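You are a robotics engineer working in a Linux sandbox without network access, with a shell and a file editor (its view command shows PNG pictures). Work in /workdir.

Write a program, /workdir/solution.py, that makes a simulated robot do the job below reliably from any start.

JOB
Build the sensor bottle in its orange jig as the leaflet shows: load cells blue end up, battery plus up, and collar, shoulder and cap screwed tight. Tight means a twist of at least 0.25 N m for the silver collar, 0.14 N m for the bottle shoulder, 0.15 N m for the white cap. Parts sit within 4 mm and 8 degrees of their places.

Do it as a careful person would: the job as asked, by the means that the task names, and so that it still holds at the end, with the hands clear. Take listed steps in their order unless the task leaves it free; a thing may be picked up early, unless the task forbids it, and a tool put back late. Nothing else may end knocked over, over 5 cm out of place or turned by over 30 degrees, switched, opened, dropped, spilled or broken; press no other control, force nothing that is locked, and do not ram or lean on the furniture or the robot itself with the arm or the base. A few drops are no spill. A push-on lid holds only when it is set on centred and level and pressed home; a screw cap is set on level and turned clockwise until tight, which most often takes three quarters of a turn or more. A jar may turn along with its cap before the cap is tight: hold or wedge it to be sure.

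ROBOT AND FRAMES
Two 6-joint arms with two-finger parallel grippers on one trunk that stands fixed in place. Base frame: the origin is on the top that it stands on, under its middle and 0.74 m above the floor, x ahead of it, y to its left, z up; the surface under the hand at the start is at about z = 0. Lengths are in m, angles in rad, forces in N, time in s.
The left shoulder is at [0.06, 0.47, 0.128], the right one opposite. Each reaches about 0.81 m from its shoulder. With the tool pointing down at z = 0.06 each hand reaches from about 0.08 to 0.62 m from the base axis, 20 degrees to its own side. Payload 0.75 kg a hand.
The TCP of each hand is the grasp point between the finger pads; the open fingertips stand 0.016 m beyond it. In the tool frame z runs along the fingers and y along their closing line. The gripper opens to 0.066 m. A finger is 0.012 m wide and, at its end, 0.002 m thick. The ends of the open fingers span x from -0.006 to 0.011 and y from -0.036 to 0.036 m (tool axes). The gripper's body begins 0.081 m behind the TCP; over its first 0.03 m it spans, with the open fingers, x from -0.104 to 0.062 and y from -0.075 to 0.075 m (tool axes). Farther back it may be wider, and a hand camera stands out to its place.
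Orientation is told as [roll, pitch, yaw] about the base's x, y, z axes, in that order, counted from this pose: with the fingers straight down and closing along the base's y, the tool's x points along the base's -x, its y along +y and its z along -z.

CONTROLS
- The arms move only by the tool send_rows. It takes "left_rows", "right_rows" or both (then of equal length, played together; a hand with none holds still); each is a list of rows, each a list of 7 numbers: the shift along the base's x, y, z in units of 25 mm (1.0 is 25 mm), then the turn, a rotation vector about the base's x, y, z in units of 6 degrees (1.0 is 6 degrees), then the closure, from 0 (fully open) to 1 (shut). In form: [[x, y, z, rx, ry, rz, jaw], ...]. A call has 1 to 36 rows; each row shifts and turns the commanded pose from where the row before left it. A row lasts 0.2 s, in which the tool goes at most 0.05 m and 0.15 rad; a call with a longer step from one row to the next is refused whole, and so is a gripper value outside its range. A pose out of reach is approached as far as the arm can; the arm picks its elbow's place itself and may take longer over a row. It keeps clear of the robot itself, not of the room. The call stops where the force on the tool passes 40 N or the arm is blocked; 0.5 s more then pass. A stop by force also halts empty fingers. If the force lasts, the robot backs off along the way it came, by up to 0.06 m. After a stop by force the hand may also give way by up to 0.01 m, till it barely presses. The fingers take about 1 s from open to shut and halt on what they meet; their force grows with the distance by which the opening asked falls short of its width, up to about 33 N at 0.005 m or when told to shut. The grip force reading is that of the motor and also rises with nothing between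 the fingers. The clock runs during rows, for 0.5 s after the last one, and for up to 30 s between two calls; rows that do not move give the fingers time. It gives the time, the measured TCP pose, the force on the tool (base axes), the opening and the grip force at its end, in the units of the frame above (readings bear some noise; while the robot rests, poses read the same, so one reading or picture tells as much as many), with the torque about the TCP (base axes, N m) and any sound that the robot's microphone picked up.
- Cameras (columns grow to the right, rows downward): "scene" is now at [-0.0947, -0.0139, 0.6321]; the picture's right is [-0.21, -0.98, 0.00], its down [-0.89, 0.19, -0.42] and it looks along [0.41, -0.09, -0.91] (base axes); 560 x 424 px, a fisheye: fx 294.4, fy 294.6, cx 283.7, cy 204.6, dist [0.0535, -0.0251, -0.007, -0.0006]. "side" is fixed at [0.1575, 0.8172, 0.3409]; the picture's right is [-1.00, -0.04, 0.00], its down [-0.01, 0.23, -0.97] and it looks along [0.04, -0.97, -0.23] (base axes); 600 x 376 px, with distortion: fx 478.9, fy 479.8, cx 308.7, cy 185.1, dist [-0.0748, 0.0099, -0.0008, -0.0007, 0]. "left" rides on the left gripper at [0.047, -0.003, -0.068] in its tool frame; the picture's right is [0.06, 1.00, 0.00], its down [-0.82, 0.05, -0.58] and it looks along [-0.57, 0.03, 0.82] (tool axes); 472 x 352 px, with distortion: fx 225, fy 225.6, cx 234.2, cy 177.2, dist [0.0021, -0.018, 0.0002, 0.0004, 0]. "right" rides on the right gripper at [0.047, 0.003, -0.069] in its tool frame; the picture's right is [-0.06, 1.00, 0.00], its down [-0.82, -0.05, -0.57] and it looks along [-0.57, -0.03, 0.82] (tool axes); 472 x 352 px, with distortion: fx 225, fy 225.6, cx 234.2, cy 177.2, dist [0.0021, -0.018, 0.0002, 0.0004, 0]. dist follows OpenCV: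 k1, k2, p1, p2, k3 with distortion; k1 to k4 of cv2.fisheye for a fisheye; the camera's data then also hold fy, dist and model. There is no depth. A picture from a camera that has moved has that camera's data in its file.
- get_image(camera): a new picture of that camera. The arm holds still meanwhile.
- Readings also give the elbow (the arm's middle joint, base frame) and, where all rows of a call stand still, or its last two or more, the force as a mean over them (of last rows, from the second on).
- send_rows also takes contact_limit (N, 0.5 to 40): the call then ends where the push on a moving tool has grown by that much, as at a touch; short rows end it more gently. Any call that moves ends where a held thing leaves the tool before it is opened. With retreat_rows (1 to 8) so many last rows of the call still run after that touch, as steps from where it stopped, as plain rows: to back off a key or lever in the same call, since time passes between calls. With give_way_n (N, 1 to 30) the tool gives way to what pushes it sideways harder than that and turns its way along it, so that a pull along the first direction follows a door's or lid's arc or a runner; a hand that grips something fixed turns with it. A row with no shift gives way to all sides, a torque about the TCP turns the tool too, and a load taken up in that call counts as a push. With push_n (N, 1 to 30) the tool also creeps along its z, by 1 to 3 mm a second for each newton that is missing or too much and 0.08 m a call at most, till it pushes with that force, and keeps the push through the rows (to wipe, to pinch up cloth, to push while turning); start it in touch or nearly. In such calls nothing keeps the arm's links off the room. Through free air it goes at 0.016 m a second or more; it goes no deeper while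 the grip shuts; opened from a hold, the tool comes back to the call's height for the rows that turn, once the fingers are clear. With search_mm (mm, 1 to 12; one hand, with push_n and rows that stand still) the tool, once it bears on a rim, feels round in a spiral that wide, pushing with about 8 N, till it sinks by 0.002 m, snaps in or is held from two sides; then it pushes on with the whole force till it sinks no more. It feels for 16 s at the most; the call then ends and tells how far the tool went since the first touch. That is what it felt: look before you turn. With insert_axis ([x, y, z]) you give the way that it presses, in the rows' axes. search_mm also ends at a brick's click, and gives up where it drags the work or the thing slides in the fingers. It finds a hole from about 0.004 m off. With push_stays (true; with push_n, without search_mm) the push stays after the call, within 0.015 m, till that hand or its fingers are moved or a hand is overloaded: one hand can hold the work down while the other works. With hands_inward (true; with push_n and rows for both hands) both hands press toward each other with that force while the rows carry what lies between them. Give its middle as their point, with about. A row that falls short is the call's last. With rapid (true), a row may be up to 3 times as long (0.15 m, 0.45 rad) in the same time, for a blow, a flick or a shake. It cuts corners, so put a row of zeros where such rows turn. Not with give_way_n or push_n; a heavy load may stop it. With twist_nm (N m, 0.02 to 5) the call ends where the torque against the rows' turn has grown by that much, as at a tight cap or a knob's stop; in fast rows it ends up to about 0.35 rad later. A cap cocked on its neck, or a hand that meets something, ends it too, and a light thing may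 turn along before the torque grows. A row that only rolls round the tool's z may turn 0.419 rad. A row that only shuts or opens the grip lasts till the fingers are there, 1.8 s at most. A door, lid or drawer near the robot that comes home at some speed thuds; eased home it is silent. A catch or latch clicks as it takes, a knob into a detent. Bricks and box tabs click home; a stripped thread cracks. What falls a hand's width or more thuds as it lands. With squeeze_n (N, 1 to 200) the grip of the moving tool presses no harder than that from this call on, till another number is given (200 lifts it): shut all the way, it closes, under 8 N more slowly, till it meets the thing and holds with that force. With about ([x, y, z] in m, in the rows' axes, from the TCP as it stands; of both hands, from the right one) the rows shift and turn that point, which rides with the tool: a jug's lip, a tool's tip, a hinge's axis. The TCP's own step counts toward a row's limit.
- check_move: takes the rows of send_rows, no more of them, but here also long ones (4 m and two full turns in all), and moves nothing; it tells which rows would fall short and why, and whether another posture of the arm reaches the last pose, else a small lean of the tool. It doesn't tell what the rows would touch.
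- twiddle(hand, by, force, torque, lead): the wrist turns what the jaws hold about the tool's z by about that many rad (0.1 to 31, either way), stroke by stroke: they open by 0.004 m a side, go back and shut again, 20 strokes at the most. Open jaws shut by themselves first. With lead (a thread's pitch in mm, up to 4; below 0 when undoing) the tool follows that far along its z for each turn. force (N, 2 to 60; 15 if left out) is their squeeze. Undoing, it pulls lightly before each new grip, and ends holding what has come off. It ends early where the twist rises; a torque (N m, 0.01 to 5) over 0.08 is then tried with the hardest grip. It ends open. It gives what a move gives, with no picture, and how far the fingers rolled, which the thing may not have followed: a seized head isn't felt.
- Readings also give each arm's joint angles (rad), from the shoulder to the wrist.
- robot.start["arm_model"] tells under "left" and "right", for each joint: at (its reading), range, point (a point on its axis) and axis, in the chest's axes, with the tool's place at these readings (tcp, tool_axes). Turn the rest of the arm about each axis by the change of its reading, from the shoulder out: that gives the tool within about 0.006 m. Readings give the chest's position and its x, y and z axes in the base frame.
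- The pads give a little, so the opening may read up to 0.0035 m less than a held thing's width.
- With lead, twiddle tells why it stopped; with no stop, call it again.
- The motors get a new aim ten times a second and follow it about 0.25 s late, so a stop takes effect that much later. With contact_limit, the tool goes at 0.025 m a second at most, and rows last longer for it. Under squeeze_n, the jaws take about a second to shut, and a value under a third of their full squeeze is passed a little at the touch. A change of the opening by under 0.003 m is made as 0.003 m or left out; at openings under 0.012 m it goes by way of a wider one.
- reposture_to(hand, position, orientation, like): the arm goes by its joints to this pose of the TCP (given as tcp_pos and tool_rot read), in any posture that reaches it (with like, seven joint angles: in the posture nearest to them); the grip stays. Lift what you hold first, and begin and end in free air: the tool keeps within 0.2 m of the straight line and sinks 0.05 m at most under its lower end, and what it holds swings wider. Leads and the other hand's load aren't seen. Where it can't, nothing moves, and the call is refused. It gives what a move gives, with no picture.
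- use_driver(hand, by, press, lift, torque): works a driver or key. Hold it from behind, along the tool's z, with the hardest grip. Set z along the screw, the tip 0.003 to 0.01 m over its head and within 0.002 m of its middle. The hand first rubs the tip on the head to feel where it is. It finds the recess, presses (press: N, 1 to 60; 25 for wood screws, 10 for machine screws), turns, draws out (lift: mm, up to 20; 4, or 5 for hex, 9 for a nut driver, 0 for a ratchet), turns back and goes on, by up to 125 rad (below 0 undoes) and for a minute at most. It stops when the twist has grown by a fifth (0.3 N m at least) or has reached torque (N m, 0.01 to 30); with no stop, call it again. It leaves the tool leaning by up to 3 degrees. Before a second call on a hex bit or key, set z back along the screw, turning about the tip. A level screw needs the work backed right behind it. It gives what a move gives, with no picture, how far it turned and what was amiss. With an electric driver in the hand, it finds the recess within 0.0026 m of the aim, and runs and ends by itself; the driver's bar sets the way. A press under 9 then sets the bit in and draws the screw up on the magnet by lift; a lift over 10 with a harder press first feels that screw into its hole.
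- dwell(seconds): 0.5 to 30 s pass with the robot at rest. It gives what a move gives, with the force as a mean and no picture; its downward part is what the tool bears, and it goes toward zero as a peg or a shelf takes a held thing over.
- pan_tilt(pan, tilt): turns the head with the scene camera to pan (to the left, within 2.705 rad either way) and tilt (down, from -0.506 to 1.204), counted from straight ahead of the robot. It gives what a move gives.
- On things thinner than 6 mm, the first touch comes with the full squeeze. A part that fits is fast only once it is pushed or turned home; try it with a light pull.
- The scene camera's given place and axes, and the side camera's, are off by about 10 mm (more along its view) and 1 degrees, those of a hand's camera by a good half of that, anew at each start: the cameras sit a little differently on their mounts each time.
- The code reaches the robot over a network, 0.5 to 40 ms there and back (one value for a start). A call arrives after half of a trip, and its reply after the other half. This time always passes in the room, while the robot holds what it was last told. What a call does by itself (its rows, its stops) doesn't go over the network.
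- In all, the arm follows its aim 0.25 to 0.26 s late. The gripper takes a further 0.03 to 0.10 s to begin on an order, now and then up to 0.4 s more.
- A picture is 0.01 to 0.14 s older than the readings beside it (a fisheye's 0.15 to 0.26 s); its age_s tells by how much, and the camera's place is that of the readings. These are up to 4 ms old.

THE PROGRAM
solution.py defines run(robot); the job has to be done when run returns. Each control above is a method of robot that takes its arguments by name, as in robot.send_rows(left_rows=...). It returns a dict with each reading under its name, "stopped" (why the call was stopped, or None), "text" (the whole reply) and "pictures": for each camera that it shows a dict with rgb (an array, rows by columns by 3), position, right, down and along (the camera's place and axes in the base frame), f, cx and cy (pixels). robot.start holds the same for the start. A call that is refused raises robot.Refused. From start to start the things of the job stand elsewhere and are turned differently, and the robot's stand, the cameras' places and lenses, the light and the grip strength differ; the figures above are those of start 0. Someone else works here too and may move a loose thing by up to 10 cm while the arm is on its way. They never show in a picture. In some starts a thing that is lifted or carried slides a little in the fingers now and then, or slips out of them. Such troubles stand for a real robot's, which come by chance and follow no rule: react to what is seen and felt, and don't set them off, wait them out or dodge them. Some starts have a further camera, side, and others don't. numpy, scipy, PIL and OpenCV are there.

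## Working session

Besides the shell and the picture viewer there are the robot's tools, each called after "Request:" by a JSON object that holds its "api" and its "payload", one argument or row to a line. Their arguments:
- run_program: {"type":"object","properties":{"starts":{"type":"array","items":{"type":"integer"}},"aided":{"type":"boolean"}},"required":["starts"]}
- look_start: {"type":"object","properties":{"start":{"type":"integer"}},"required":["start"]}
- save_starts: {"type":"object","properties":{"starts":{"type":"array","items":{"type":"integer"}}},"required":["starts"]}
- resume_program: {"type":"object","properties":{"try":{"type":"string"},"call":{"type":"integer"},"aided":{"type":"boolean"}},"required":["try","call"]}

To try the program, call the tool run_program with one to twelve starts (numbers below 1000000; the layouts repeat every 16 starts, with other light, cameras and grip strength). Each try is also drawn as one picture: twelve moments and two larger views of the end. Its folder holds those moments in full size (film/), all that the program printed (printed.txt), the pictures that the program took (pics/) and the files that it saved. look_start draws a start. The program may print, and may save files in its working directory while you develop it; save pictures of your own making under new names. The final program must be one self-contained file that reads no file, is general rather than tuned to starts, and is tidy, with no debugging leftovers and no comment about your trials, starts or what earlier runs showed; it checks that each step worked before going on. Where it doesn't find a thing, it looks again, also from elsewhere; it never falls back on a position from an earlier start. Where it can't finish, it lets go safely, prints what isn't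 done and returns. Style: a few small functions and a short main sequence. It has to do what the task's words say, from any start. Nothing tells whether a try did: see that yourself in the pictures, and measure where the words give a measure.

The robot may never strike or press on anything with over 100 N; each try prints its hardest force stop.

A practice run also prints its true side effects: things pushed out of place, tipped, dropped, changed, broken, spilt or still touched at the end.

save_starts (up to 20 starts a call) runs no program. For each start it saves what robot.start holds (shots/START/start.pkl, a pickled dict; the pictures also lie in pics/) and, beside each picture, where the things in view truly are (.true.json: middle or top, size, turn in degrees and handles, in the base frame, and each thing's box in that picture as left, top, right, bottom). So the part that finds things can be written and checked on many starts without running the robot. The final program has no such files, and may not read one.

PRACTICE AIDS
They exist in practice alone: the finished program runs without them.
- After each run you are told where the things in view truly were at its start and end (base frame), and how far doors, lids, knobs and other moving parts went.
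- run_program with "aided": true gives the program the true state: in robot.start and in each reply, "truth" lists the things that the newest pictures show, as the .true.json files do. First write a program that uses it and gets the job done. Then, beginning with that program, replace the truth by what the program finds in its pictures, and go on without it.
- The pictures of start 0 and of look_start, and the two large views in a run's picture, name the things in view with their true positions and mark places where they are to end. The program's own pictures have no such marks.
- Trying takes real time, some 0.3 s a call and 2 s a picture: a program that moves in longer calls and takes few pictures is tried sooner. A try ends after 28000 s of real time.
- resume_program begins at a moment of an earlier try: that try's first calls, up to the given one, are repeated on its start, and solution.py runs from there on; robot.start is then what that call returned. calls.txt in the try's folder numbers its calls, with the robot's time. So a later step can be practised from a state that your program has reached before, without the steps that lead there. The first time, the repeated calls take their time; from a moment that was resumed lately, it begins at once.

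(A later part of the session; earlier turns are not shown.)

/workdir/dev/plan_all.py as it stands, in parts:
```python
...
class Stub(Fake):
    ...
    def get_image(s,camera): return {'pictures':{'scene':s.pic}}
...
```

```bash
cd /workdir; awk '$1>=790 && $1<=830' runs/053_start107/log.txt | cut -c1-180; sed -n 804,827p runs/053_start107/calls.txt | tr '\n' ';'; cat > solution.py <<'E'
def run(robot):
    s = robot.start
    print({k: s[k] for k in s if k.startswith("right_")})
    r = robot.get_image(camera="right")
    T = r["truth"]; T = T["things"] if isinstance(T, dict) else T
    print([(t["name"], t.get("yaw"), t["centre"]) for t in T if "collar" in t["name"] or "frame" in t["name"]])
E
```

```text
 808 stroke collar [13 10 13 10 11 14 10  9 10 12 12 11 13 15 15 33 45 55] [253.  -21.1 119.1] [251.6 -21.3 146.3]
 814 TIGHT collar turns 3.05 [([0.255, -0.02, 0.132], 74.0, 0)] [([0.255, -0.02, 0.066], -90.0, 0)]
 816 spot collar [[-0.  -0.1 -0.6] mm [-0.4  0.1  0.1] deg] 0.97/383
 817    step h 21.6 drop 6.0 sunk 2.1 pressing -1.2 fz 2.0
 818    step h 18.0 drop 6.0 sunk 3.6 pressing 0.7 fz 3.0
 819    step h 10.4 drop 6.0 sunk 7.6 pressing 0.0 fz 3.8
 820    step h 8.1 drop 3.6 sunk 2.3 pressing 1.0 fz 3.2
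 821    step h 2.0 drop 2.8 sunk 6.1 pressing 0.0 fz 2.5
 822    step h 1.7 drop 0.8 sunk 0.2 pressing 0.6 fz 3.2
 823    step h 1.5 drop 0.8 sunk 0.2 pressing 1.1 fz 3.8
 824    step h 0.6 drop 0.8 sunk 0.9 pressing 0.9 fz 2.0
 824 lowered [[ 0.9 -0.2 -0.6] mm [-0.2  0.  -0.5] deg]
 825 gripped 50.80
804 907.5 s send_rows;805 908.4 s send_rows;806 909.4 s send_rows;807 910.1 s send_rows;808 910.8 s send_rows;809 911.5 s send_rows;810 912.2 s send_rows;811 912.9 s send_rows;812 913.6 s send_rows;813 915.0 s send_rows;814 916.1 s send_rows;815 916.9 s send_rows;816 916.9 s get_image;817 917.7 s send_rows;818 918.4 s send_rows;819 919.1 s send_rows;820 919.8 s send_rows;821 920.5 s send_rows;822 921.3 s send_rows;823 922.0 s send_rows;824 922.7 s send_rows;825 924.0 s send_rows;826 924.8 s send_rows;827 925.5 s send_rows;
```

Request:
{"api": "resume_program", "payload": {
  "try": "053_start107",
  "call": 808,
  "aided": true
}}

```text
start 107: the program ran to its end; ended at 911 s after 1 calls; force stops 0; side effects: sb collar is still touched; picture: runs/054_start107/film.png
truly, at the start (base frame, m): load cell middle [0.225, 0.277, 0.038], turned 0.0 degrees; black grip pad middle [0.281, 0.277, 0.051], turned 180.0 degrees; load cell middle [0.225, 0.222, 0.038], turned 0.0 degrees; black grip pad middle [0.281, 0.222, 0.051], turned 180.0 degrees; load cell middle [0.225, 0.167, 0.038], turned 0.0 degrees; black grip pad middle [0.281, 0.167, 0.051], turned 180.0 degrees; load cell middle [0.225, 0.112, 0.038], turned 0.0 degrees; black grip pad middle [0.281, 0.112, 0.051], turned 180.0 degrees; brass weight middle [0.32, -0.125, 0.062], turned -90.0 degrees; purple sensor board middle [0.329, -0.352, 0.007], turned -30.0 degrees; yellow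 battery middle [0.419, -0.192, 0.011], turned -85.0 degrees; teal light ring middle [0.308, -0.27, 0.005], turned 10.0 degrees; silver collar middle [0.389, -0.056, 0.015], turned -80.0 degrees; bottle shoulder middle [0.154, -0.055, 0.025], turned 12.0 degrees; white cap middle [0.233, -0.416, 0.009], turned -82.0 degrees; bottle frame middle [0.255, -0.02, 0.066], turned -90.0 degrees
truly, at the end (base frame, m): load cell middle [0.238, -0.021, 0.058], turned 179.0 degrees; black grip pad middle [0.28, -0.022, 0.073], turned -1.0 degrees; load cell middle [0.271, -0.021, 0.059], turned -1.0 degrees; black grip pad middle [0.255, 0.005, 0.073], turned 89.0 degrees; load cell middle [0.255, -0.005, 0.059], turned -91.0 degrees; black grip pad middle [0.228, -0.021, 0.072], turned 179.0 degrees; load cell middle [0.254, -0.038, 0.058], turned 89.0 degrees; black grip pad middle [0.253, -0.047, 0.072], turned -91.0 degrees; brass weight middle [0.253, -0.021, 0.082], turned -80.0 degrees; purple sensor board middle [0.329, -0.352, 0.007], turned -30.0 degrees; yellow battery middle [0.419, -0.192, 0.011], turned -85.0 degrees; teal light ring middle [0.308, -0.27, 0.005], turned 10.0 degrees; silver collar middle [0.253, -0.022, 0.132], turned -78.0 degrees; bottle shoulder middle [0.154, -0.055, 0.025], turned 12.0 degrees; white cap middle [0.233, -0.416, 0.009], turned -82.0 degrees; bottle frame middle [0.254, -0.021, 0.067], turned -91.0 degrees
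truly, parts that move: oscilloscope scale knob turns from 0 (shut) to 270 (open) degrees: 0 at the start, 0 to 0 on the way, 0 at the end
{'right_tcp_pos': [0.2517, -0.016, 0.1446], 'right_tool_rot': [-0.025, -0.024, 1.263], 'right_force': [3.3, 5.8, 1.6], 'right_wrist_torque': [0.04, 0.11, 0.56], 'right_gripper_width': 0.0499, 'right_finger_force': 25.0, 'right_joint angles': [1.18, 0.469, 0.0, 1.183, -0.023, 1.464, -0.082], 'right_elbow': [0.1319, -0.295, 0.369]}
[('silver collar', -78.0, [0.253, -0.022, 0.132]), ('bottle frame', -91.0, [0.254, -0.021, 0.067])]
```

Request:
{"api": "resume_program", "payload": {
  "try": "053_start107",
  "call": 814,
  "aided": true
}}

```text
start 107: the program ran to its end; ended at 916 s after 1 calls; force stops 0; side effects: none; picture: runs/055_start107/film.png
truly, at the start (base frame, m): load cell middle [0.225, 0.277, 0.038], turned 0.0 degrees; black grip pad middle [0.281, 0.277, 0.051], turned 180.0 degrees; load cell middle [0.225, 0.222, 0.038], turned 0.0 degrees; black grip pad middle [0.281, 0.222, 0.051], turned 180.0 degrees; load cell middle [0.225, 0.167, 0.038], turned 0.0 degrees; black grip pad middle [0.281, 0.167, 0.051], turned 180.0 degrees; load cell middle [0.225, 0.112, 0.038], turned 0.0 degrees; black grip pad middle [0.281, 0.112, 0.051], turned 180.0 degrees; brass weight middle [0.32, -0.125, 0.062], turned -90.0 degrees; purple sensor board middle [0.329, -0.352, 0.007], turned -30.0 degrees; yellow battery middle [0.419, -0.192, 0.011], turned -85.0 degrees; teal light ring middle [0.308, -0.27, 0.005], turned 10.0 degrees; silver collar middle [0.389, -0.056, 0.015], turned -80.0 degrees; bottle shoulder middle [0.154, -0.055, 0.025], turned 12.0 degrees; white cap middle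 [0.233, -0.416, 0.009], turned -82.0 degrees; bottle frame middle [0.255, -0.02, 0.066], turned -90.0 degrees
truly, at the end (base frame, m): black grip pad middle [0.281, -0.021, 0.072], turned -1.0 degrees; black grip pad middle [0.256, 0.006, 0.072], turned 89.0 degrees; black grip pad middle [0.229, -0.02, 0.072], turned 179.0 degrees; black grip pad middle [0.255, -0.046, 0.072], turned -91.0 degrees; purple sensor board middle [0.329, -0.352, 0.007], turned -30.0 degrees; yellow battery middle [0.419, -0.192, 0.011], turned -85.0 degrees; teal light ring middle [0.308, -0.27, 0.005], turned 10.0 degrees; silver collar middle [0.255, -0.02, 0.131], turned -78.0 degrees; bottle shoulder middle [0.154, -0.055, 0.025], turned 12.0 degrees; white cap middle [0.233, -0.416, 0.009], turned -82.0 degrees; bottle frame middle [0.255, -0.02, 0.066], turned -91.0 degrees; bottle leaflet middle [0.552, -0.069, 0.133], turned -90.0 degrees; parts bin middle [0.56, 0.51, 0.063], turned -87.0 degrees
{'right_tcp_pos': [0.2513, -0.0169, 0.1651], 'right_tool_rot': [-0.023, -0.015, 1.265], 'right_force': [-3.2, -5.6, -3.0], 'right_wrist_torque': [0.04, -0.04, -0.07], 'right_gripper_width': 0.0658, 'right_finger_force': 0.0, 'right_joint angles': [1.18, 0.468, 0.0, 1.117, -0.021, 1.539, -0.086], 'right_elbow': [0.1319, -0.296, 0.369]}
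[('silver collar', -78.0, [0.255, -0.02, 0.131]), ('bottle frame', -91.0, [0.255, -0.02, 0.066])]
```

Request:
{"api": "resume_program", "payload": {
  "try": "053_start107",
  "call": 825,
  "aided": true
}}

```text
start 107: the program ran to its end; ended at 924 s after 1 calls; force stops 0; side effects: sb collar is still touched; picture: runs/056_start107/film.png
truly, at the start (base frame, m): load cell middle [0.225, 0.277, 0.038], turned 0.0 degrees; black grip pad middle [0.281, 0.277, 0.051], turned 180.0 degrees; load cell middle [0.225, 0.222, 0.038], turned 0.0 degrees; black grip pad middle [0.281, 0.222, 0.051], turned 180.0 degrees; load cell middle [0.225, 0.167, 0.038], turned 0.0 degrees; black grip pad middle [0.281, 0.167, 0.051], turned 180.0 degrees; load cell middle [0.225, 0.112, 0.038], turned 0.0 degrees; black grip pad middle [0.281, 0.112, 0.051], turned 180.0 degrees; brass weight middle [0.32, -0.125, 0.062], turned -90.0 degrees; purple sensor board middle [0.329, -0.352, 0.007], turned -30.0 degrees; yellow battery middle [0.419, -0.192, 0.011], turned -85.0 degrees; teal light ring middle [0.308, -0.27, 0.005], turned 10.0 degrees; silver collar middle [0.389, -0.056, 0.015], turned -80.0 degrees; bottle shoulder middle [0.154, -0.055, 0.025], turned 12.0 degrees; white cap middle [0.233, -0.416, 0.009], turned -82.0 degrees; bottle frame middle [0.255, -0.02, 0.066], turned -90.0 degrees
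truly, at the end (base frame, m): black grip pad middle [0.281, -0.021, 0.072], turned -1.0 degrees; black grip pad middle [0.255, 0.006, 0.072], turned 89.0 degrees; black grip pad middle [0.229, -0.02, 0.072], turned 179.0 degrees; black grip pad middle [0.254, -0.046, 0.072], turned -91.0 degrees; purple sensor board middle [0.329, -0.352, 0.007], turned -30.0 degrees; yellow battery middle [0.419, -0.192, 0.011], turned -85.0 degrees; teal light ring middle [0.308, -0.27, 0.005], turned 10.0 degrees; silver collar middle [0.255, -0.02, 0.131], turned -78.0 degrees; bottle shoulder middle [0.154, -0.055, 0.025], turned 12.0 degrees; white cap middle [0.233, -0.416, 0.009], turned -82.0 degrees; bottle frame middle [0.255, -0.02, 0.066], turned -91.0 degrees; bottle leaflet middle [0.552, -0.069, 0.133], turned -90.0 degrees; parts bin middle [0.56, 0.51, 0.063], turned -87.0 degrees
{'right_tcp_pos': [0.2532, -0.0135, 0.1427], 'right_tool_rot': [-0.021, -0.023, 1.184], 'right_force': [2.1, 4.6, 3.6], 'right_mean force': [0.91, 0.79, 2.63], 'right_wrist_torque': [-0.05, 0.11, 0.08], 'right_gripper_width': 0.0508, 'right_finger_force': 26.0, 'right_joint angles': [1.178, 0.483, 0.0, 1.168, -0.021, 1.47, -0.003], 'right_elbow': [0.133, -0.2928, 0.3661]}
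[('silver collar', -78.0, [0.255, -0.02, 0.131]), ('bottle frame', -91.0, [0.255, -0.02, 0.066])]
```

```bash
cd /workdir; cp dev/old/final_v1.py solution.py; for d in runs/04[89]_* runs/053*; do t=$(grep "TIGHT collar" $d/log.txt | awk '{print $5}'); [ -z "$t" ] && continue; echo "$(basename $d) $t $(grep 'stroke collar' $d/log.txt | tail -1 | sed 's/^[^[]*\[//; s/\].*//') | first $(grep 'stroke collar' $d/log.txt | head -1 | sed 's/^[^[]*\[//; s/\].*//' | awk '{m=0;for(i=1;i<=NF;i++)if($i>m)m=$i; print NF,m}') | $(grep 'PLACED collar' $d/log.txt | tail -1 | grep -o '\[(\[[^)]*)' | head -1) $(grep 'TIGHT collar' $d/log.txt | grep -o '\[(\[[^)]*)' | head -1)"; done; grep -h "PLACED board\|PLACED batt\|TIGHT shoulder" runs/053_start107/log.txt | cut -c1-200
```

```text
048_start36 3.31 11 10 14 10 15 11 13 15 11 13 12 16 11 13 25 20 28 32 27 33 42 39 15 18 15 19 17 11 13 24 21 23 21 21 23 27 23 36 45 56 | first 34 18 | [([0.305, -0.071, 0.137], 84.0, 0) [([0.305, -0.07, 0.132], -149.0, 0)
048_start44 3.08 16 15  6 13 12 10 13 13 12 11 11  9 14 14 20 24  6 49 36 62 | first 34 18 | [([0.255, 0.03, 0.137], 53.0, 0) [([0.255, 0.03, 0.132], -179.0, 0)
048_start50 3.35  8 10 13 12 10  8 12 14 14  9 14 15 11 15 15 35 20 32 39 40 38 39 40 22 15 17 13 22 20 22 20 13 21 19 13 18 73 | first 34 20 | [([0.255, 0.08, 0.137], -118.0, 0) [([0.255, 0.08, 0.132], 11.0, 0)
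048_start73 3.04 13 11 15 12 17 14 13 17 17 16 15 19 17 12 13 23 33 41 53 63 | first 33 18 | [([0.205, -0.02, 0.137], 42.0, 0) [([0.205, -0.02, 0.132], 178.0, 0)
049_start75 3.04 15 11 12 10 12 11 11 13 13 12 15 12  9 13 24 31 44 55 70 | first 33 16 | [([0.255, -0.02, 0.137], -62.0, 0) [([0.255, -0.02, 0.132], 71.0, 0)
049_start76 3.04  7 10 12 11 11 12  7 15 14  7 12 13  7 14 23 31 43 25 63 | first 33 16 | [([0.255, 0.03, 0.137], 67.0, 0) [([0.255, 0.03, 0.132], -162.0, 0)
049_start77 3.39 14 15 17 12 12 17 18 14 14 15 13 11 13 12 13 16 13 14 15 14 13 13 16 16 12 16 13 45 52 60 | first 40 20 | [([0.255, -0.02, 0.138], -67.0, 0) [([0.255, -0.02, 0.133], 71.0, 0)
049_start78 3.05 12 12 12 13 11  9 11 13 12 12 11 15 13 12 17 22 36 34 60 | first 33 16 | [([0.155, -0.02, 0.137], 93.0, 0) [([0.155, -0.02, 0.132], -136.0, 0)
049_start79 3.10 12 16 10 14 15 13 13 14 12 16 11 14 11 15 15 11 28 37 45 52 60 | first 34 17 | [([0.205, 0.03, 0.138], -139.0, 0) [([0.205, 0.03, 0.132], -7.0, 0)
049_start80 3.07 12 12 14  8 10 12 10 12 13 16 11 13 12 10 24 20 30 40 45 54 | first 34 17 | [([0.255, -0.02, 0.137], -69.0, 0) [([0.255, -0.02, 0.132], 59.0, 0)
049_start81 3.15 17 16 15 17 15 16 15 14 12 18 16 14 12 13 13 18 17 18 41 29 25 22 71 | first 36 19 | [([0.255, -0.02, 0.138], -16.0, 0) [([0.255, -0.02, 0.132], 118.0, 0)
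049_start82 3.08 13 13 10 17 12 16 13 15 12 17 14 12 11 17 22 19 53 41 56 57 | first 34 21 | [([0.255, 0.08, 0.137], -117.0, 0) [([0.255, 0.08, 0.132], 10.0, 0)
049_start83 3.34 13 10 14 14 15 13 14 12 19 17 13 11 14  9 11 19 16 28 29 29 33 24 14 16 25 19 21 15 18 25 29 21 25 18 28 21 74 | first 34 19 | [([0.305, -0.12, 0.138], -130.0, 0) [([0.305, -0.12, 0.132], 10.0, 0)
049_start84 3.33 17 14 11 13 10 11 18 15 12 12 11  9 10  8  9 17 21 26 24 30 38 34 34 22 14 14 18 13 19 17 15 19 14 17 14 21 21 18 17 70 | first 33 15 | [([0.305, -0.07, 0.138], 84.0, 0) [([0.305, -0.07, 0.132], -142.0, 0)
049_start85 3.36  9 12 11  9 15 13 14 13 11 11 12 17 11 12 13 15 30 23 18 17 16 12 10 14 18 23 21 14 19 19 14 18 68 | first 33 15 | [([0.255, -0.07, 0.137], 157.0, 0) [([0.255, -0.07, 0.132], -73.0, 0)
053_start106 3.04 14 10 10 17 15 16 13 15 13 14 14 13 15 13 32 45 64 | first 35 17 | [([0.305, 0.03, 0.137], 29.0, 0) [([0.305, 0.03, 0.132], 159.0, 0)
053_start107 3.05 13 10 13 10 11 14 10  9 10 12 12 11 13 15 15 33 45 55 | first 33 17 | [([0.255, -0.02, 0.137], -66.0, 0) [([0.255, -0.02, 0.132], 74.0, 0)
1019 PLACED board [[ 0.7  0.2 -1. ] mm [ 0.3 -0.  -5.9] deg] [([0.256, -0.02, 0.147], 23.0, 0)] [([0.255, -0.02, 0.066], -90.0, 0)]
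1077 PLACED battery [[ 1.2 -0.6 -0. ] mm [-1.2  0.9  1.4] deg] [([0.256, -0.021, 0.153], -131.0, 0)] [([0.255, -0.02, 0.066], -90.0, 0)]
1376 TIGHT shoulder turns 2.02 [([0.255, -0.02, 0.163], 137.0, 0)] [([0.255, -0.02, 0.066], -91.0, 0)]
```

```bash
cd /workdir/dev; wc -l *.py; cat j_steps.py
```

```text
   152 a_base.py
   264 b_vis.py
   108 c_shapes.py
    19 crop.py
    85 d_calib.py
    46 dry.py
   161 e_arm.py
     4 ed.py
   113 f_plan.py
    21 finalize.py
   167 g_grips.py
   109 h_find.py
   175 i_bench.py
   279 j_steps.py
    61 k_main.py
    15 mont.py
    27 off.py
     9 ovs.py
    35 plan_all.py
    11 plan_early.py
    15 slides.py
    15 stats.py
    41 t0.py
    30 t10.py
    10 t11.py
    17 t12.py
     6 t4.py
    11 t5.py
    10 t6.py
    10 t7.py
    16 t8.py
    15 t9.py
    76 tools.py
    85 z_debug.py
  2218 total


# ---------------------------------------------------------------- taking and putting

STANDING = spread([6, 6, 1], [0.5, 0.5, 0.5])
ROLLING = spread([6, 6, 1], [1, 1, 8])
IN_SOCKET = spread([4, 4, 1], [5, 5, 6])
SEATED = spread([2, 2, 0.7], [0.4, 0.4, 1])
PECKS = [0.45 * MM * np.sqrt(i) * np.array([np.cos(2.4 * i), np.sin(2.4 * i), 0]) for i in range(12)]


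def in_fingers(arm, scale=1.0):
    """How a held part may lie otherwise than thought: it slides and swivels between the pads."""
    A = lever_arm(arm.tool[:3, :3] @ (arm.held.in_hand[:3, 3] - [0, 0, 0.01]))
    return A @ spread([1.5, 0.8, 1.5], [1.5, 3, 2], arm.tool[:3, :3]) @ A.T * scale ** 2


def spot(bench, arm, part, doubt, reach, needed=0.45):
    """Finds the part near where it is thought to be.  If it does not fit there, tries round about."""
    view, thought, best = arm.look(), part.T, None
    rng = np.random.default_rng(0)
    for step in [np.zeros(6), *rng.multivariate_normal(np.zeros(6), doubt * (reach / 12) ** 2, reach)]:
        part.T = moved(thought, step)
        body = bench.see(arm, view, {part: doubt}, reach)[part]
        best = max(best or body, body, key=lambda body: body.match * body.count)
        if best.match > 0.8:
            break
    part.T = view.T @ best.T
    body = bench.see(arm, view, {part: doubt}, 4)[part]
    note("spot", view, [body, arm.fingers], part.kind, gap(thought, view.T @ body.T))
    part.T = view.T @ body.T if body.match > needed else thought
    return body.match > needed


def pinch(arm, part, grasp):
    """Comes down on the part and shuts the fingers on it."""
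    if arm.lower(part.T @ grasp, within=0.8) > 3 * MM:
        raise Setback(f"the fingers do not get round the {part.kind}")
    note("lowered", None, None, gap(arm.tool, part.T @ grasp))
    part.in_hand = inv(arm.tool) @ part.T
    arm.grip(0)
    arm.held = part
    note("gripped", None, None, arm.width)
    feel_hold(arm)


def holds(arm):
    return arm.held is not None and -3.5 < arm.width - arm.held.grip.width < 2.5


def feel_hold(arm):
    if not holds(arm):
        raise Setback(f"the fingers do not hold the {arm.held.kind}")


def back_out(arm, place):
    """Lifts the hand from a place and takes it out by the gate."""
    start = arm.tool
    for T in (place.hover, place.gate) if place.holder else (place.gate,):
        arm.go(pose(T[:3, 3] - place.T[:3, 3]) @ start, 4)


def lookout(bench, arm, tool):
    """A posture a little behind this pose of the tool, as far as there is room."""
    space = Space(bench, arm)
    for back in (0.04, 0.02):
        q = arm.calibration.joints(tool @ pose(-Z * back))
        if strain(q) is not None and space.room(q, arm.width) > 8 * MM:
            return q
    return arm.joints(tool)


def take(bench, arm, part, grasp):
    place = part.place
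    doubt = IN_SOCKET if place.holder else STANDING if part.T[2, 2] > 0.5 else ROLLING
    bench.park(bench.other(arm))
    arm.grip(part.grip.gape)
    bench.travel(arm, lookout(bench, arm, place.gate @ grasp))
    if not spot(bench, arm, part, doubt, 20):
        raise Setback(f"the {part.kind} is not where it was")
    arm.go(raised(part.T, 0.018) @ grasp, 2)
    if not spot(bench, arm, part, doubt, 6) and not place.holder:
        raise Setback(f"the {part.kind} has been moved")
    pinch(arm, part, grasp)
    part.place = None
    back_out(arm, place)
    feel_hold(arm)


def line_up(bench, arm, place, scale=0.5):
    """Looks at the held part and its holder together.  Returns the pose that the part is to take."""
    part, holder, view = arm.held, place.holder, arm.look()
    feel_hold(arm)
    doubts = {holder: SEATED} if holder else {}
    bodies = bench.see(arm, view, {**doubts, part: in_fingers(arm, scale)}, 4 + round(4 * scale))
    note("line_up", view, [*bodies.values(), arm.fingers], *[x for t, b in bodies.items() if b.cov is not None for x in (t.kind, gap(view.T @ b.prior, view.T @ b.T))])
    in_doubt = bodies[part].count > 12 and bodies[part].match < 0.45
    slid = in_doubt and spot(bench, arm, part, in_fingers(arm, 2), 20, 0.6)
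    part.in_hand = inv(arm.tool) @ (part.T if slid else view.T @ bodies[part].T)
    return view.T @ bodies[holder].T @ inv(holder.T) @ place.T if holder else place.T


def put(bench, arm, place):
    """Sets the held part into its place.  Where it meets the rim, it is tried again a little aside."""
    part, low_enough = arm.held, place.drop + (3 if place.holder else 7.5) * MM
    bench.travel(arm, arm.joints(place.gate @ inv(part.in_hand)))
    line_up(bench, arm, place, 1)
    for offset in [*PECKS, None]:
        arm.go(raised(place.hover, 0.003) @ inv(part.in_hand), 2)
        if offset is None:
            raise Setback(f"the {part.kind} does not go into its place")
        seat = line_up(bench, arm, place)
        goal, foot = seat @ pose(offset) @ inv(part.in_hand), part.in_hand[:3, 3]
        arm.lower(raised(goal, place.depth + MM), foot)
        note("mouth", None, None, gap(seat, arm.tool @ part.in_hand))
        floor = place.drop or -4 * MM
        height = floor + arm.lower(raised(goal, floor), foot, 1.5)
        note("PECK", None, None, part.kind, "height %.1f" % (height / MM), gap(seat, arm.tool @ part.in_hand), arm.reply[arm.side + "_force"])
        if height < low_enough:
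            seen = gap(line_up(bench, arm, place), arm.tool @ part.in_hand)
            note("BOTTOM", None, None, seen)
            if seen[2] < low_enough + MM:
                return


def let_go(arm, place):
    part, arm.held = arm.held, None
    arm.go(raised(arm.tool, 0.0005), 0.4)
    arm.grip(part.grip.gape)
    back_out(arm, place)


def near(A, B):
    miss = gap(A, B)
    return abs(miss[2]) < 4 * MM and norm(miss[:2]) < 10 * MM and norm(miss[3:5]) < 10 * DEG


def check_seat(bench, arm, part, T):
    """Looks whether the part has this pose."""
    part.T = T
    seated = spot(bench, arm, part, IN_SOCKET, 6, 0.35) and near(T, part.T)
    note("PLACED", None, None, part.kind, gap(T, part.T), truth(part.kind, T[:3, 3] + Z * 0.03), truth("frame"))
    part.T = T
    if not seated:
        raise Setback(f"the {part.kind} is not seen in its place")


def deliver(bench, arm, place, grasp):
    """Puts the held part into this place, which the hand is to meet with this grasp."""
    part = arm.held
    part.in_hand, part.grasp = part.in_hand @ part.grasp @ inv(grasp), grasp
    part.last_places = [place, part.last_places[-1]]
    put(bench, arm, place)
    let_go(arm, place)
    part.T = place.T
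    if place.holder:
        check_seat(bench, arm, part, place.T)
    part.place = place


def carry(bench, part, leg):
    part.grip, part.grasp, part.last_places = leg.grip, leg.take, [part.place]
    take(bench, leg.arm, part, leg.take)
    deliver(bench, leg.arm, leg.place, leg.put)


# ---------------------------------------------------------------- screwing

def turn_stroke(arm, needed):
    """Leans lightly on the held part and turns it clockwise as far as the wrist goes.  Returns whether it is tight.

    The median of all its twist readings is the friction of wrist and thread.
    """
    part, extra = arm.held, [0, 0]
    arm.send([arm.lead + arm.joints(raised(arm.tool, -4 * MM))])
    while arm.spin * (arm.q[5] + arm.lead[5]) < 2.75:
        before = arm.q[5]
        arm.roll(3 * DEG if len(extra) < 4 or extra[-1] > 0.05 else 10 * DEG)
        feel_hold(arm)
        part.turns += arm.spin * (arm.q[5] - before) / (2 * np.pi)
        part.twists.append(arm.twist)
        extra.append(arm.twist - np.median([0.12] * 5 + part.twists))
        if min(extra[-2:]) > needed + 0.07 or extra[-1] > needed + 0.2:
            return True
    return False


def tighten(bench, part):
    """Screws the part down stroke by stroke, each with a fresh and centred grip."""
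    place, part.grip, tight = part.place, GRIPS[part.kind][0], False
    eases = {space.arm: best_grasp(space, place, part.grip) for space in Planner(bench, part).spaces}
    arm = min(eases, key=lambda arm: eases[arm][0] + 0.3 * bench.parked(arm))
    bench.park(bench.other(arm))
    arm.grip(part.grip.gape)
    while not tight:
        if part.turns > place.turns + 4:
            raise Setback(f"the {part.kind} does not get tight")
        q = arm.joints(raised(part.T, 0.02) @ part.grip.grasps[0])
        bench.travel(arm, np.r_[q[:5], -2.7 * arm.spin])
        spot(bench, arm, part, SEATED, 6)
        part.T = pose(part.T[:3, 3])
        pinch(arm, part, pose(turn=Z * angle_about(Z, Y, arm.tool[:3, 1])) @ part.grip.grasps[0])
        n = len(part.twists)  # dev
        tight = turn_stroke(arm, place.twist)
        note("stroke", None, None, part.kind, np.round(np.array(part.twists[n:]) * 100).astype(int), part.T[:3, 3] / MM, arm.tool[:3, 3] / MM)
        let_go(arm, Place(part.T, 0))
        part.T = raised(place.T, -place.sink * min(part.turns / place.turns, 1))
    note("TIGHT", None, None, part.kind, "turns", part.turns, truth(part.kind), truth("frame"))
    if part.turns < 0.7 * place.turns:
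        raise Setback(f"the {part.kind} jams on its thread")


# ---------------------------------------------------------------- setbacks

def set_aside(bench, arm, places):
    """Puts the held part into the one of these places that is easiest to reach."""
    eases = {place: best_grasp(Space(bench, arm), place, arm.held.grip) for place in places}
    place = min(eases, key=lambda place: eases[place][0])
    if eases[place][1] is None:
        raise Setback(f"there is no place to put the {arm.held.kind} down")
    deliver(bench, arm, place, eases[place][1])


def free_hand(bench, arm, places):
    """Lifts the hand, puts down what it carries, and parks it."""
    part = arm.held
    if part and (part.place or not holds(arm)):
        arm.held = None
        arm.grip(max(part.grip.gape, arm.width + 5))
    if not bench.parked(arm):
        with suppress(Setback):
            arm.go(raised(arm.tool, 0.025), 4)
        if arm.held:
            set_aside(bench, arm, places(bench, part))
        bench.park(arm)


def look_in(bench, part, place):
    """Looks from several sides whether the part is in or on this place."""
    part.T = place.T
    for arm in bench.arms:
        for q in viewpoints(bench, arm, place.hover[:3, 3], 2):
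            bench.travel(arm, q)
            if spot(bench, arm, part, IN_SOCKET, 10, 0.6):
                part.place = place if near(place.T, part.T) else Place(part.T, place.depth, place.holder)
                part.T = part.place.T
                return True
        bench.park(arm)
    return False


def recover(bench, part):
    """Frees the hands after a setback, and finds out where the part is now."""
    for arm in bench.arms:
        part.mishaps += [(arm, part.grip)] * (not bench.parked(arm))
        free_hand(bench, arm, stopovers)
    if part.turns or any(look_in(bench, part, place) for place in part.last_places if place.holder):
        return
    if part.kind not in LOOKS:
        raise Setback(f"the {part.kind} is lost")
    find(bench, part.kind, part)


def install(bench, part, target):
    """Brings the part to its place and fastens it, by as many legs and tries as it takes."""
    setback = None
    for _ in range(8):
        try:
            if setback:
                recover(bench, part)
                setback = None
            if part.place is not target:
                carry(bench, part, Planner(bench, part).first_leg(target))
            if part.place is target:
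                return tighten(bench, part) if target.twist else None
        except Setback as error:
            note("SETBACK", None, None, error, truth(part.kind, part.T[:3, 3]))
            setback = error
    raise setback or Setback(f"the {part.kind} does not get to its place")
```

```bash
cd /workdir/dev; cat k_main.py; cat t12.py; cat e_arm.py; cat z_debug.py; cat build.sh; ls ../runs | tail -40
```

```text
# ---------------------------------------------------------------- the job

def frame_slots(frame):
    """The places for the weight, the load cells and the pads."""
    floor = raised(frame.T, 0.0265)
    slots = {"weight": [Place(floor, 0.0995, frame, drop=0.006)]}
    for kind, radius in (("cell", CELL_RADIUS), ("pad", PAD_RADIUS)):
        slots[kind] = [Place(floor @ turn @ pose(X * radius * MM), 0.0155, frame, (floor @ turn)[:3, 0] * 0.03, 0.005)
                       for turn in QUARTERS]
    return slots


STACK = [
    ("collar", 0.1225, 0.016, "frame", dict(thread=(0.25, 3, 0.005))),
    ("board", 0.1416, 0.005, "collar", {}),
    ("battery", 0.1434, 0.011, "board", {}),
    ("shoulder", 0.1295, 0.0375, "collar", dict(thread=(0.14, 2, 0.006), way_out=Z * 0.004)),
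    ("ring", 0.1817, 0.021, "shoulder", {}),
    ("cap", 0.1967, 0.006, "shoulder", dict(thread=(0.15, 2, 0.006))),
]


def build(bench, to_do):
    """Does the leaflet's steps in their order, and strikes each off the list."""
    frame = bench.one("frame")
    kept = bench.slots  # dev
    bench.slots = frame_slots(frame)
    bench.slots = kept or bench.slots  # dev
    for kind in bench.slots:
        while bench.free(bench.slots[kind]):
            install(bench, *next_pair(bench, kind))
            checkpoint(bench, kind)  # dev
        to_do.remove(kind)
    for kind, height, depth, holder, extras in STACK:
        if bench.all(kind) and bench.one(kind).place.holder: to_do.remove(kind); continue  # dev
        part = find(bench, kind, *bench.all(kind))
        install(bench, part, Place(raised(frame.T, height), depth, bench.one(holder), **extras))
        to_do.remove(kind)
        checkpoint(bench, kind)  # dev


def run(robot):
    robot = Spy(robot)  # dev
    bench, to_do = Bench(robot), ["weight", "cell", "pad", *(step[0] for step in STACK)]
    try:
        for arm in bench.arms:
            arm.reposture(np.r_[arm.q[0], PARKED[1:]])
            arm.follow([PARKED])
        survey(bench)
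        for arm in bench.arms:
            calibrate(bench, arm)
        checkpoint(bench, "calibrated")  # dev
        build(bench, to_do)
    except Setback as setback:
        log("GAVE UP", setback)  # dev
        print(f"Stopped, as {setback}.  Not done: {', '.join(to_do)}.")
    for arm, places in product(bench.arms, (stopovers, table_places)):
        with suppress(Setback):
            free_hand(bench, arm, places)

_tighten = tighten
def tighten(bench, part):
    _tighten(bench, part)
    arm = [a for a in bench.arms if not bench.parked(a)][0]
    q = arm.joints(raised(part.T, 0.02) @ part.grip.grasps[0])
    bench.travel(arm, np.r_[q[:5], 0])
    spot(bench, arm, part, SEATED, 6)
    part.T = pose(part.T[:3, 3])
    pinch(arm, part, pose(turn=Z * angle_about(Z, Y, arm.tool[:3, 1])) @ part.grip.grasps[0])
    tw = []
    for i in range(36):
        arm.roll(-2 * DEG); tw.append(arm.twist)
    log("UNDO", part.kind, np.round(np.array(tw) * 100).astype(int))
    turn_stroke(arm, part.place.twist)
    let_go(arm, Place(part.T, 0))
    part.T = raised(part.place.T, -part.place.sink)


# ---------------------------------------------------------------- moving an arm

class Setback(Exception):
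    """A step did not work out."""


class Arm:
    """One arm.  Each joint sags and trails its command by a dead band; the moves make up for both."""

    SAG = np.array([0, 39, 30, 80, 60, 0]) / 1000
    BAND = np.array([4, 10, 8, 3, 3.3, 4.4]) / 1000
    ROW = np.r_[[25 * MM] * 3, [6 * DEG] * 3]
    OPEN = 66

    def __init__(self, robot, side):
        self.robot, self.side, self.chain = robot, side, Chain(robot.start, side)
        self.read(robot.start)
        self.lead, self.bias, self.jaw, self.held = np.zeros(6), np.zeros(6), 0.0, None
        self.spin = np.sign(self.chain.axes[5] @ self.chain.tool[:3, 2])
        self.told_mount = inv(tool_pose(robot.start, side)) @ View(robot.start["pictures"][side]).T
        self.calibration = Calibration(self.chain, self.told_mount)

    @property
    def tool(self):
        return self.calibration.tool(self.q)

    def read(self, reply):
        self.reply = reply
        self.q = self.chain.inverse(tool_pose(reply, self.side))
        self.width = reply[self.side + "_gripper_width"] / MM

    def call(self, control, **arguments):
        try:
            self.read(control(**arguments))
        except self.robot.Refused as refusal:
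            raise Setback(f"a move was refused: {refusal}") from refusal

    def command(self, aim):
        """The pose to command so that the arm, sagging, comes to these joint angles."""
        return self.chain.forward(aim + self.SAG * self.chain.levers(aim) + self.bias)

    def send(self, aims):
        """Commands these joint angles in turn.  Returns why the arm stopped short, if it did."""
        rows = []
        for a, b in pairwise(self.command(aim) for aim in [self.q + self.lead, *aims]):
            step = gap(a, b) / self.ROW
            count = int(max(norm(step[:3]) / 1.95, norm(step[3:]) / 1.4)) + 1
            rows += [[*(step / count), self.jaw]] * count
        for i in range(0, len(rows), 36):
            self.call(self.robot.send_rows, **{self.side + "_rows": rows[i:i + 36]})
            if self.reply["stopped"] or "out of reach" in self.reply["text"]:
                self.lead = np.zeros(6)
                return self.reply["stopped"] or "out of reach"
        self.lead = aims[-1] - self.q
        return None

    def reposture(self, q):
        """Goes to these joint angles by the joints, however the elbow is bent now."""
        T = self.command(q)
        angles = Rotation.from_matrix(T[:3, :3] @ TOOL_DOWN).as_euler("xyz")
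        self.call(self.robot.reposture_to, hand=self.side, position=T[:3, 3].tolist(),
                  orientation=angles.tolist(), like=np.insert(q, 2, 0).tolist())
        self.lead = q - self.q

    def follow(self, path, stride=35):
        """Goes through these joint angles, by so many millimetres a row at the most."""
        aims, q, lead = [], self.q, np.clip(self.lead, -self.BAND, self.BAND)
        for goal in path:
            lead = np.where(np.abs(goal - q) > 0.7 * self.BAND + 0.002, np.sign(goal - q) * self.BAND, lead)
            rows = int(self.sweep(q, goal) / (stride * MM) * 1.4) + 1
            shares = np.linspace(0, 1, rows + 1)[1:]
            shares = 0.6 * shares + 0.4 * (1 - np.cos(np.pi * shares)) / 2
            aims += [q + lead + (goal - q) * share for share in shares]
            q = goal
        stopped = self.send(aims)
        lead = np.clip(self.lead, -self.BAND, self.BAND)
        self.lead, self.bias = lead, 0.9 * (self.bias + self.lead - lead)
        if stopped:
            raise Setback(f"the {self.side} arm stopped: {stopped}")

    def sweep(self, a, b):
        """How far the hand travels between two postures; a turn counts as at a 0.27 m radius."""
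        steps = [gap(p, q) for p, q in pairwise(map(self.chain.forward, np.linspace(a, b, 5)))]
        return 4 * max(max(norm(step[:3]), 0.27 * norm(step[3:])) for step in steps)

    def joints(self, goal):
        q = self.calibration.joints(goal)
        if q is None:
            raise Setback(f"out of the {self.side} arm's reach")
        return q

    def go(self, goal, within=3, stride=12):
        """Takes the tool straight to this pose, till it is within so many millimetres."""
        for _ in range(4):
            start = self.tool
            step = gap(start, goal)
            if norm(step[:3]) < within * MM and norm(step[3:]) < 0.4 * within * DEG:
                return
            legs = int(norm(step[:3]) / 0.03) + 1
            self.follow([self.joints(moved(start, step * (i + 1) / legs)) for i in range(legs)], stride)

    def lower(self, goal, point=(0, 0, 0), within=0.4):
        """Comes down on this pose in small steps, steering the given point of the tool, till it is
        there or stands on something.  Returns how far above the pose it has stopped.

        The joints that lower the hand never turn back, so only the first has a dead band to cross.
        """
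        spot = apply(goal, point)
        slopes = self.chain.jacobian(self.q, spot)
        swing, pressing = slopes[:3, 0], -slopes[2] @ self.lead - np.abs(slopes[2]) @ self.BAND
        for i in range(40):
            tool = self.tool
            miss, turn = spot - apply(tool, point), gap(tool, goal)[3:]
            if miss[2] > -within * MM or pressing > 8 * MM:
                break
            aside, drop = miss @ unit(swing), np.clip(-0.35 * miss[2], 0.8 * MM, 6 * MM)
            if abs(aside) > within * MM and miss[2] > -2.5 * MM and i < 16:
                drop = 0
            along = np.clip(0.7 * (miss * [1, 1, 0] - aside * unit(swing)), -0.5 * drop, 0.5 * drop)
            turn *= 0.5 * (miss[2] < -5 * MM and norm(turn) > 0.7 * DEG)
            aim = self.lead + self.joints(moved(tool @ pose(point), np.r_[along - Z * drop, turn]) @ inv(pose(point)))
            lead = np.clip(aim[0] - self.q[0], -0.007, 0.007)
            if abs(aside) > 0.75 * within * MM:
                aim[0] += 0.5 * aside / norm(swing) + np.sign(aside) * max(0, 0.003 - np.sign(aside) * lead)
            else:
                aim[0] -= 0.3 * lead
            if self.send([aim]):
                break
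            sunk = apply(tool, point)[2] - apply(self.tool, point)[2]
            pressing = max(min(pressing, 0), pressing + drop - 1.15 * max(sunk, 0))
            note("   step", None, None, "h %.1f drop %.1f sunk %.1f pressing %.1f fz %.1f" % (-miss[2] / MM - sunk / MM, drop / MM, sunk / MM, pressing / MM, self.reply[self.side + "_force"][2]))
        return apply(self.tool, point)[2] - spot[2]

    def roll(self, angle):
        """Turns the wrist alone, clockwise as seen from above."""
        steps = np.linspace(0, angle, int(abs(angle) / 0.14) + 2)[1:]
        self.send([self.q + self.lead + np.eye(6)[5] * self.spin * step for step in steps])

    @property
    def twist(self):
        return self.reply[self.side + "_wrist_torque"][2]

    def grip(self, width):
        """Sets the opening in millimetres."""
        self.jaw = float(np.clip(1 - width / self.OPEN, 0, 1))
        self.send([self.q + self.lead] * 3)

    def look(self):
        """A picture from the hand's camera, which is placed where the calibration puts it."""
        view = View(self.robot.get_image(camera=self.side)["pictures"][self.side])
        view.T = self.tool @ self.calibration.mount
        if self.held:
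            self.held.T = self.tool @ self.held.in_hand
        return view

    @property
    def fingers(self):
        """The fingers as the hand's camera sees them."""
        return Body(Mesh(finger_faces(self.width) + knuckle_faces(self.width)), inv(self.calibration.mount))


# ================================================================ development hooks
import pickle, time, os
np.set_printoptions(precision=1, suppress=True, linewidth=200)
DBG = dict(calls=0, n=0, t0=time.time(), truth=None)
LOG = open("log.txt", "w")
def fmt(a):
    if isinstance(a, np.ndarray) and a.shape == (6,): return "[%s mm %s deg]" % (np.round(a[:3] / MM, 1), np.round(a[3:] / DEG, 1))
    if isinstance(a, (float, np.floating)): return "%.2f" % a
    return str(a)
def log(*a):
    LOG.write("%4d " % DBG["calls"] + " ".join(fmt(x) for x in a) + "\n"); LOG.flush()
def overlay(view, bodies, sc=2):
    im = np.clip(255 * (np.clip(view.rgb, 0, 255) / 255) ** 0.8, 0, 255).astype(np.uint8)[..., ::-1]
    im = cv2.resize(im, None, fx=sc, fy=sc, interpolation=cv2.INTER_CUBIC)
    for k, (b, e) in enumerate([x for x in zip(bodies, outline(view, bodies, 4)) if x[1] is not None]):
        for u in view.project(apply(b.T, e[0])) if len(e[0]) else []:
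            u = (u + .5) * sc - .5
            cv2.circle(im, (int(round(u[0])), int(round(u[1]))), 1, [(0, 255, 255), (255, 0, 255), (255, 255, 0), (0, 0, 255)][k % 4], -1)
    return im if view.fisheye else im[::-1, ::-1].copy()
def note(tag, view=None, bodies=None, *a):
    if view is not None:
        os.makedirs("ov", exist_ok=True)
        cv2.imwrite("ov/%04d%s.jpg" % (DBG["calls"], a[0] if tag == "search" else ""), overlay(view, bodies))
        a = a + tuple("%.2f/%d" % (b.match, b.count) for b in bodies if b.cov is not None)
    log(tag, *a)
class Spy:
    def __init__(self, robot):
        self.robot, self.start, self.Refused = robot, robot.start, robot.Refused
        DBG["truth"] = robot.start.get("truth")
    def __getattr__(self, name):
        if name.startswith("__"): raise AttributeError(name)
        f = getattr(self.robot, name)
        def call(**kw):
            r = f(**kw); DBG["calls"] += 1
            if name == "get_image" and r.get("truth"): DBG["truth"] = r["truth"]
            if r.get("stopped"): log("STOPPED", name, r["stopped"])
            for k in r:
                if k not in self.start and k not in ("truth", "taken") and "mean force" not in k and "joints allow" not in k: log("EXTRA", name, k, str(r[k])[:200])
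            for line in r.get("text", "").splitlines():
                if any(w in line.lower() for w in ("sound", "heard", "thud", "crack", "click")): log("SOUND", line[:200])
            return r
        return call
def truth(word, near=None):
    T = DBG["truth"] or []
    T = T["things"] if isinstance(T, dict) else T
    L = [t for t in T if word in t["name"]]
    if near is not None: L = sorted(L, key=lambda t: norm(np.array(t["centre"]) - near))[:1]
    return [(t["centre"], t.get("yaw"), t.get("tilt")) for t in L]
def checkpoint(bench, tag):
    robot = bench.robot
    bench.robot = None
    for a in bench.arms: a.robot = None
    def plain(x):
        if isinstance(x, (Thing, Arm, Calibration, Chain, Bench, Place, Grip)):
            if id(x) not in ids:
                ids[id(x)] = len(objs); objs.append(None)
                objs[ids[id(x)]] = (type(x).__name__, {k: plain(v) for k, v in x.__dict__.items() if k != "mesh"})
            return ("@", ids[id(x)])
        if isinstance(x, list): return [plain(v) for v in x if not isinstance(v, tuple)]
        if isinstance(x, dict): return {k: plain(v) for k, v in x.items()}
        return x
    ids, objs = {}, []
    plain(bench)
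    pickle.dump((DBG["calls"], objs), open("state_%d.pkl" % DBG["calls"], "wb"))
    bench.robot = robot
    for a in bench.arms: a.robot = robot
    log("=== checkpoint", tag, "real %.0f s" % (time.time() - DBG["t0"]))
def restore(path, robot):
    DBG["calls"], objs = pickle.load(open(path, "rb"))
    made = [globals()[n].__new__(globals()[n]) for n, _ in objs]
    def live(x):
        if isinstance(x, tuple) and len(x) == 2 and isinstance(x[0], str) and x[0] == "@": return made[x[1]]
        if isinstance(x, list): return [live(v) for v in x]
        if isinstance(x, dict): return {k: live(v) for k, v in x.items()}
        return x
    for m, (n, d) in zip(made, objs):
        m.__dict__.update({k: live(v) for k, v in d.items()})
        if n == "Thing": m.mesh = mesh_of(m.kind)
        if n in ("Arm", "Bench"): m.robot = robot
    return made[0]
def describe(leg, target):
    arm, grip, take, put, place = leg
    return "%s w%.0f t%d -> %s" % (arm.side, grip.width, grip.tilt, "direct" if place is target else "%s %s" % (np.round(place.T[:2, 3] / MM).astype(int), "up" if place.T[2, 2] > 0.5 else "lying"))
#!/bin/bash
# build.sh [extra files]
cd /workdir/dev; cat [a-k]_*.py "$@" > /workdir/solution.py
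python -m py_compile /workdir/solution.py
046_start67
046_start69
046_start70
046_start72
046_start73
047_start37
048_start36
048_start44
048_start50
048_start73
049_start74
049_start75
049_start76
049_start77
049_start78
049_start79
049_start80
049_start81
049_start82
049_start83
049_start84
049_start85
050_start74
051_start0
051_start74
052_start106
052_start107
052_start108
052_start109
052_start110
052_start111
052_start112
052_start113
052_start114
052_start115
053_start106
053_start107
054_start107
055_start107
056_start107
```

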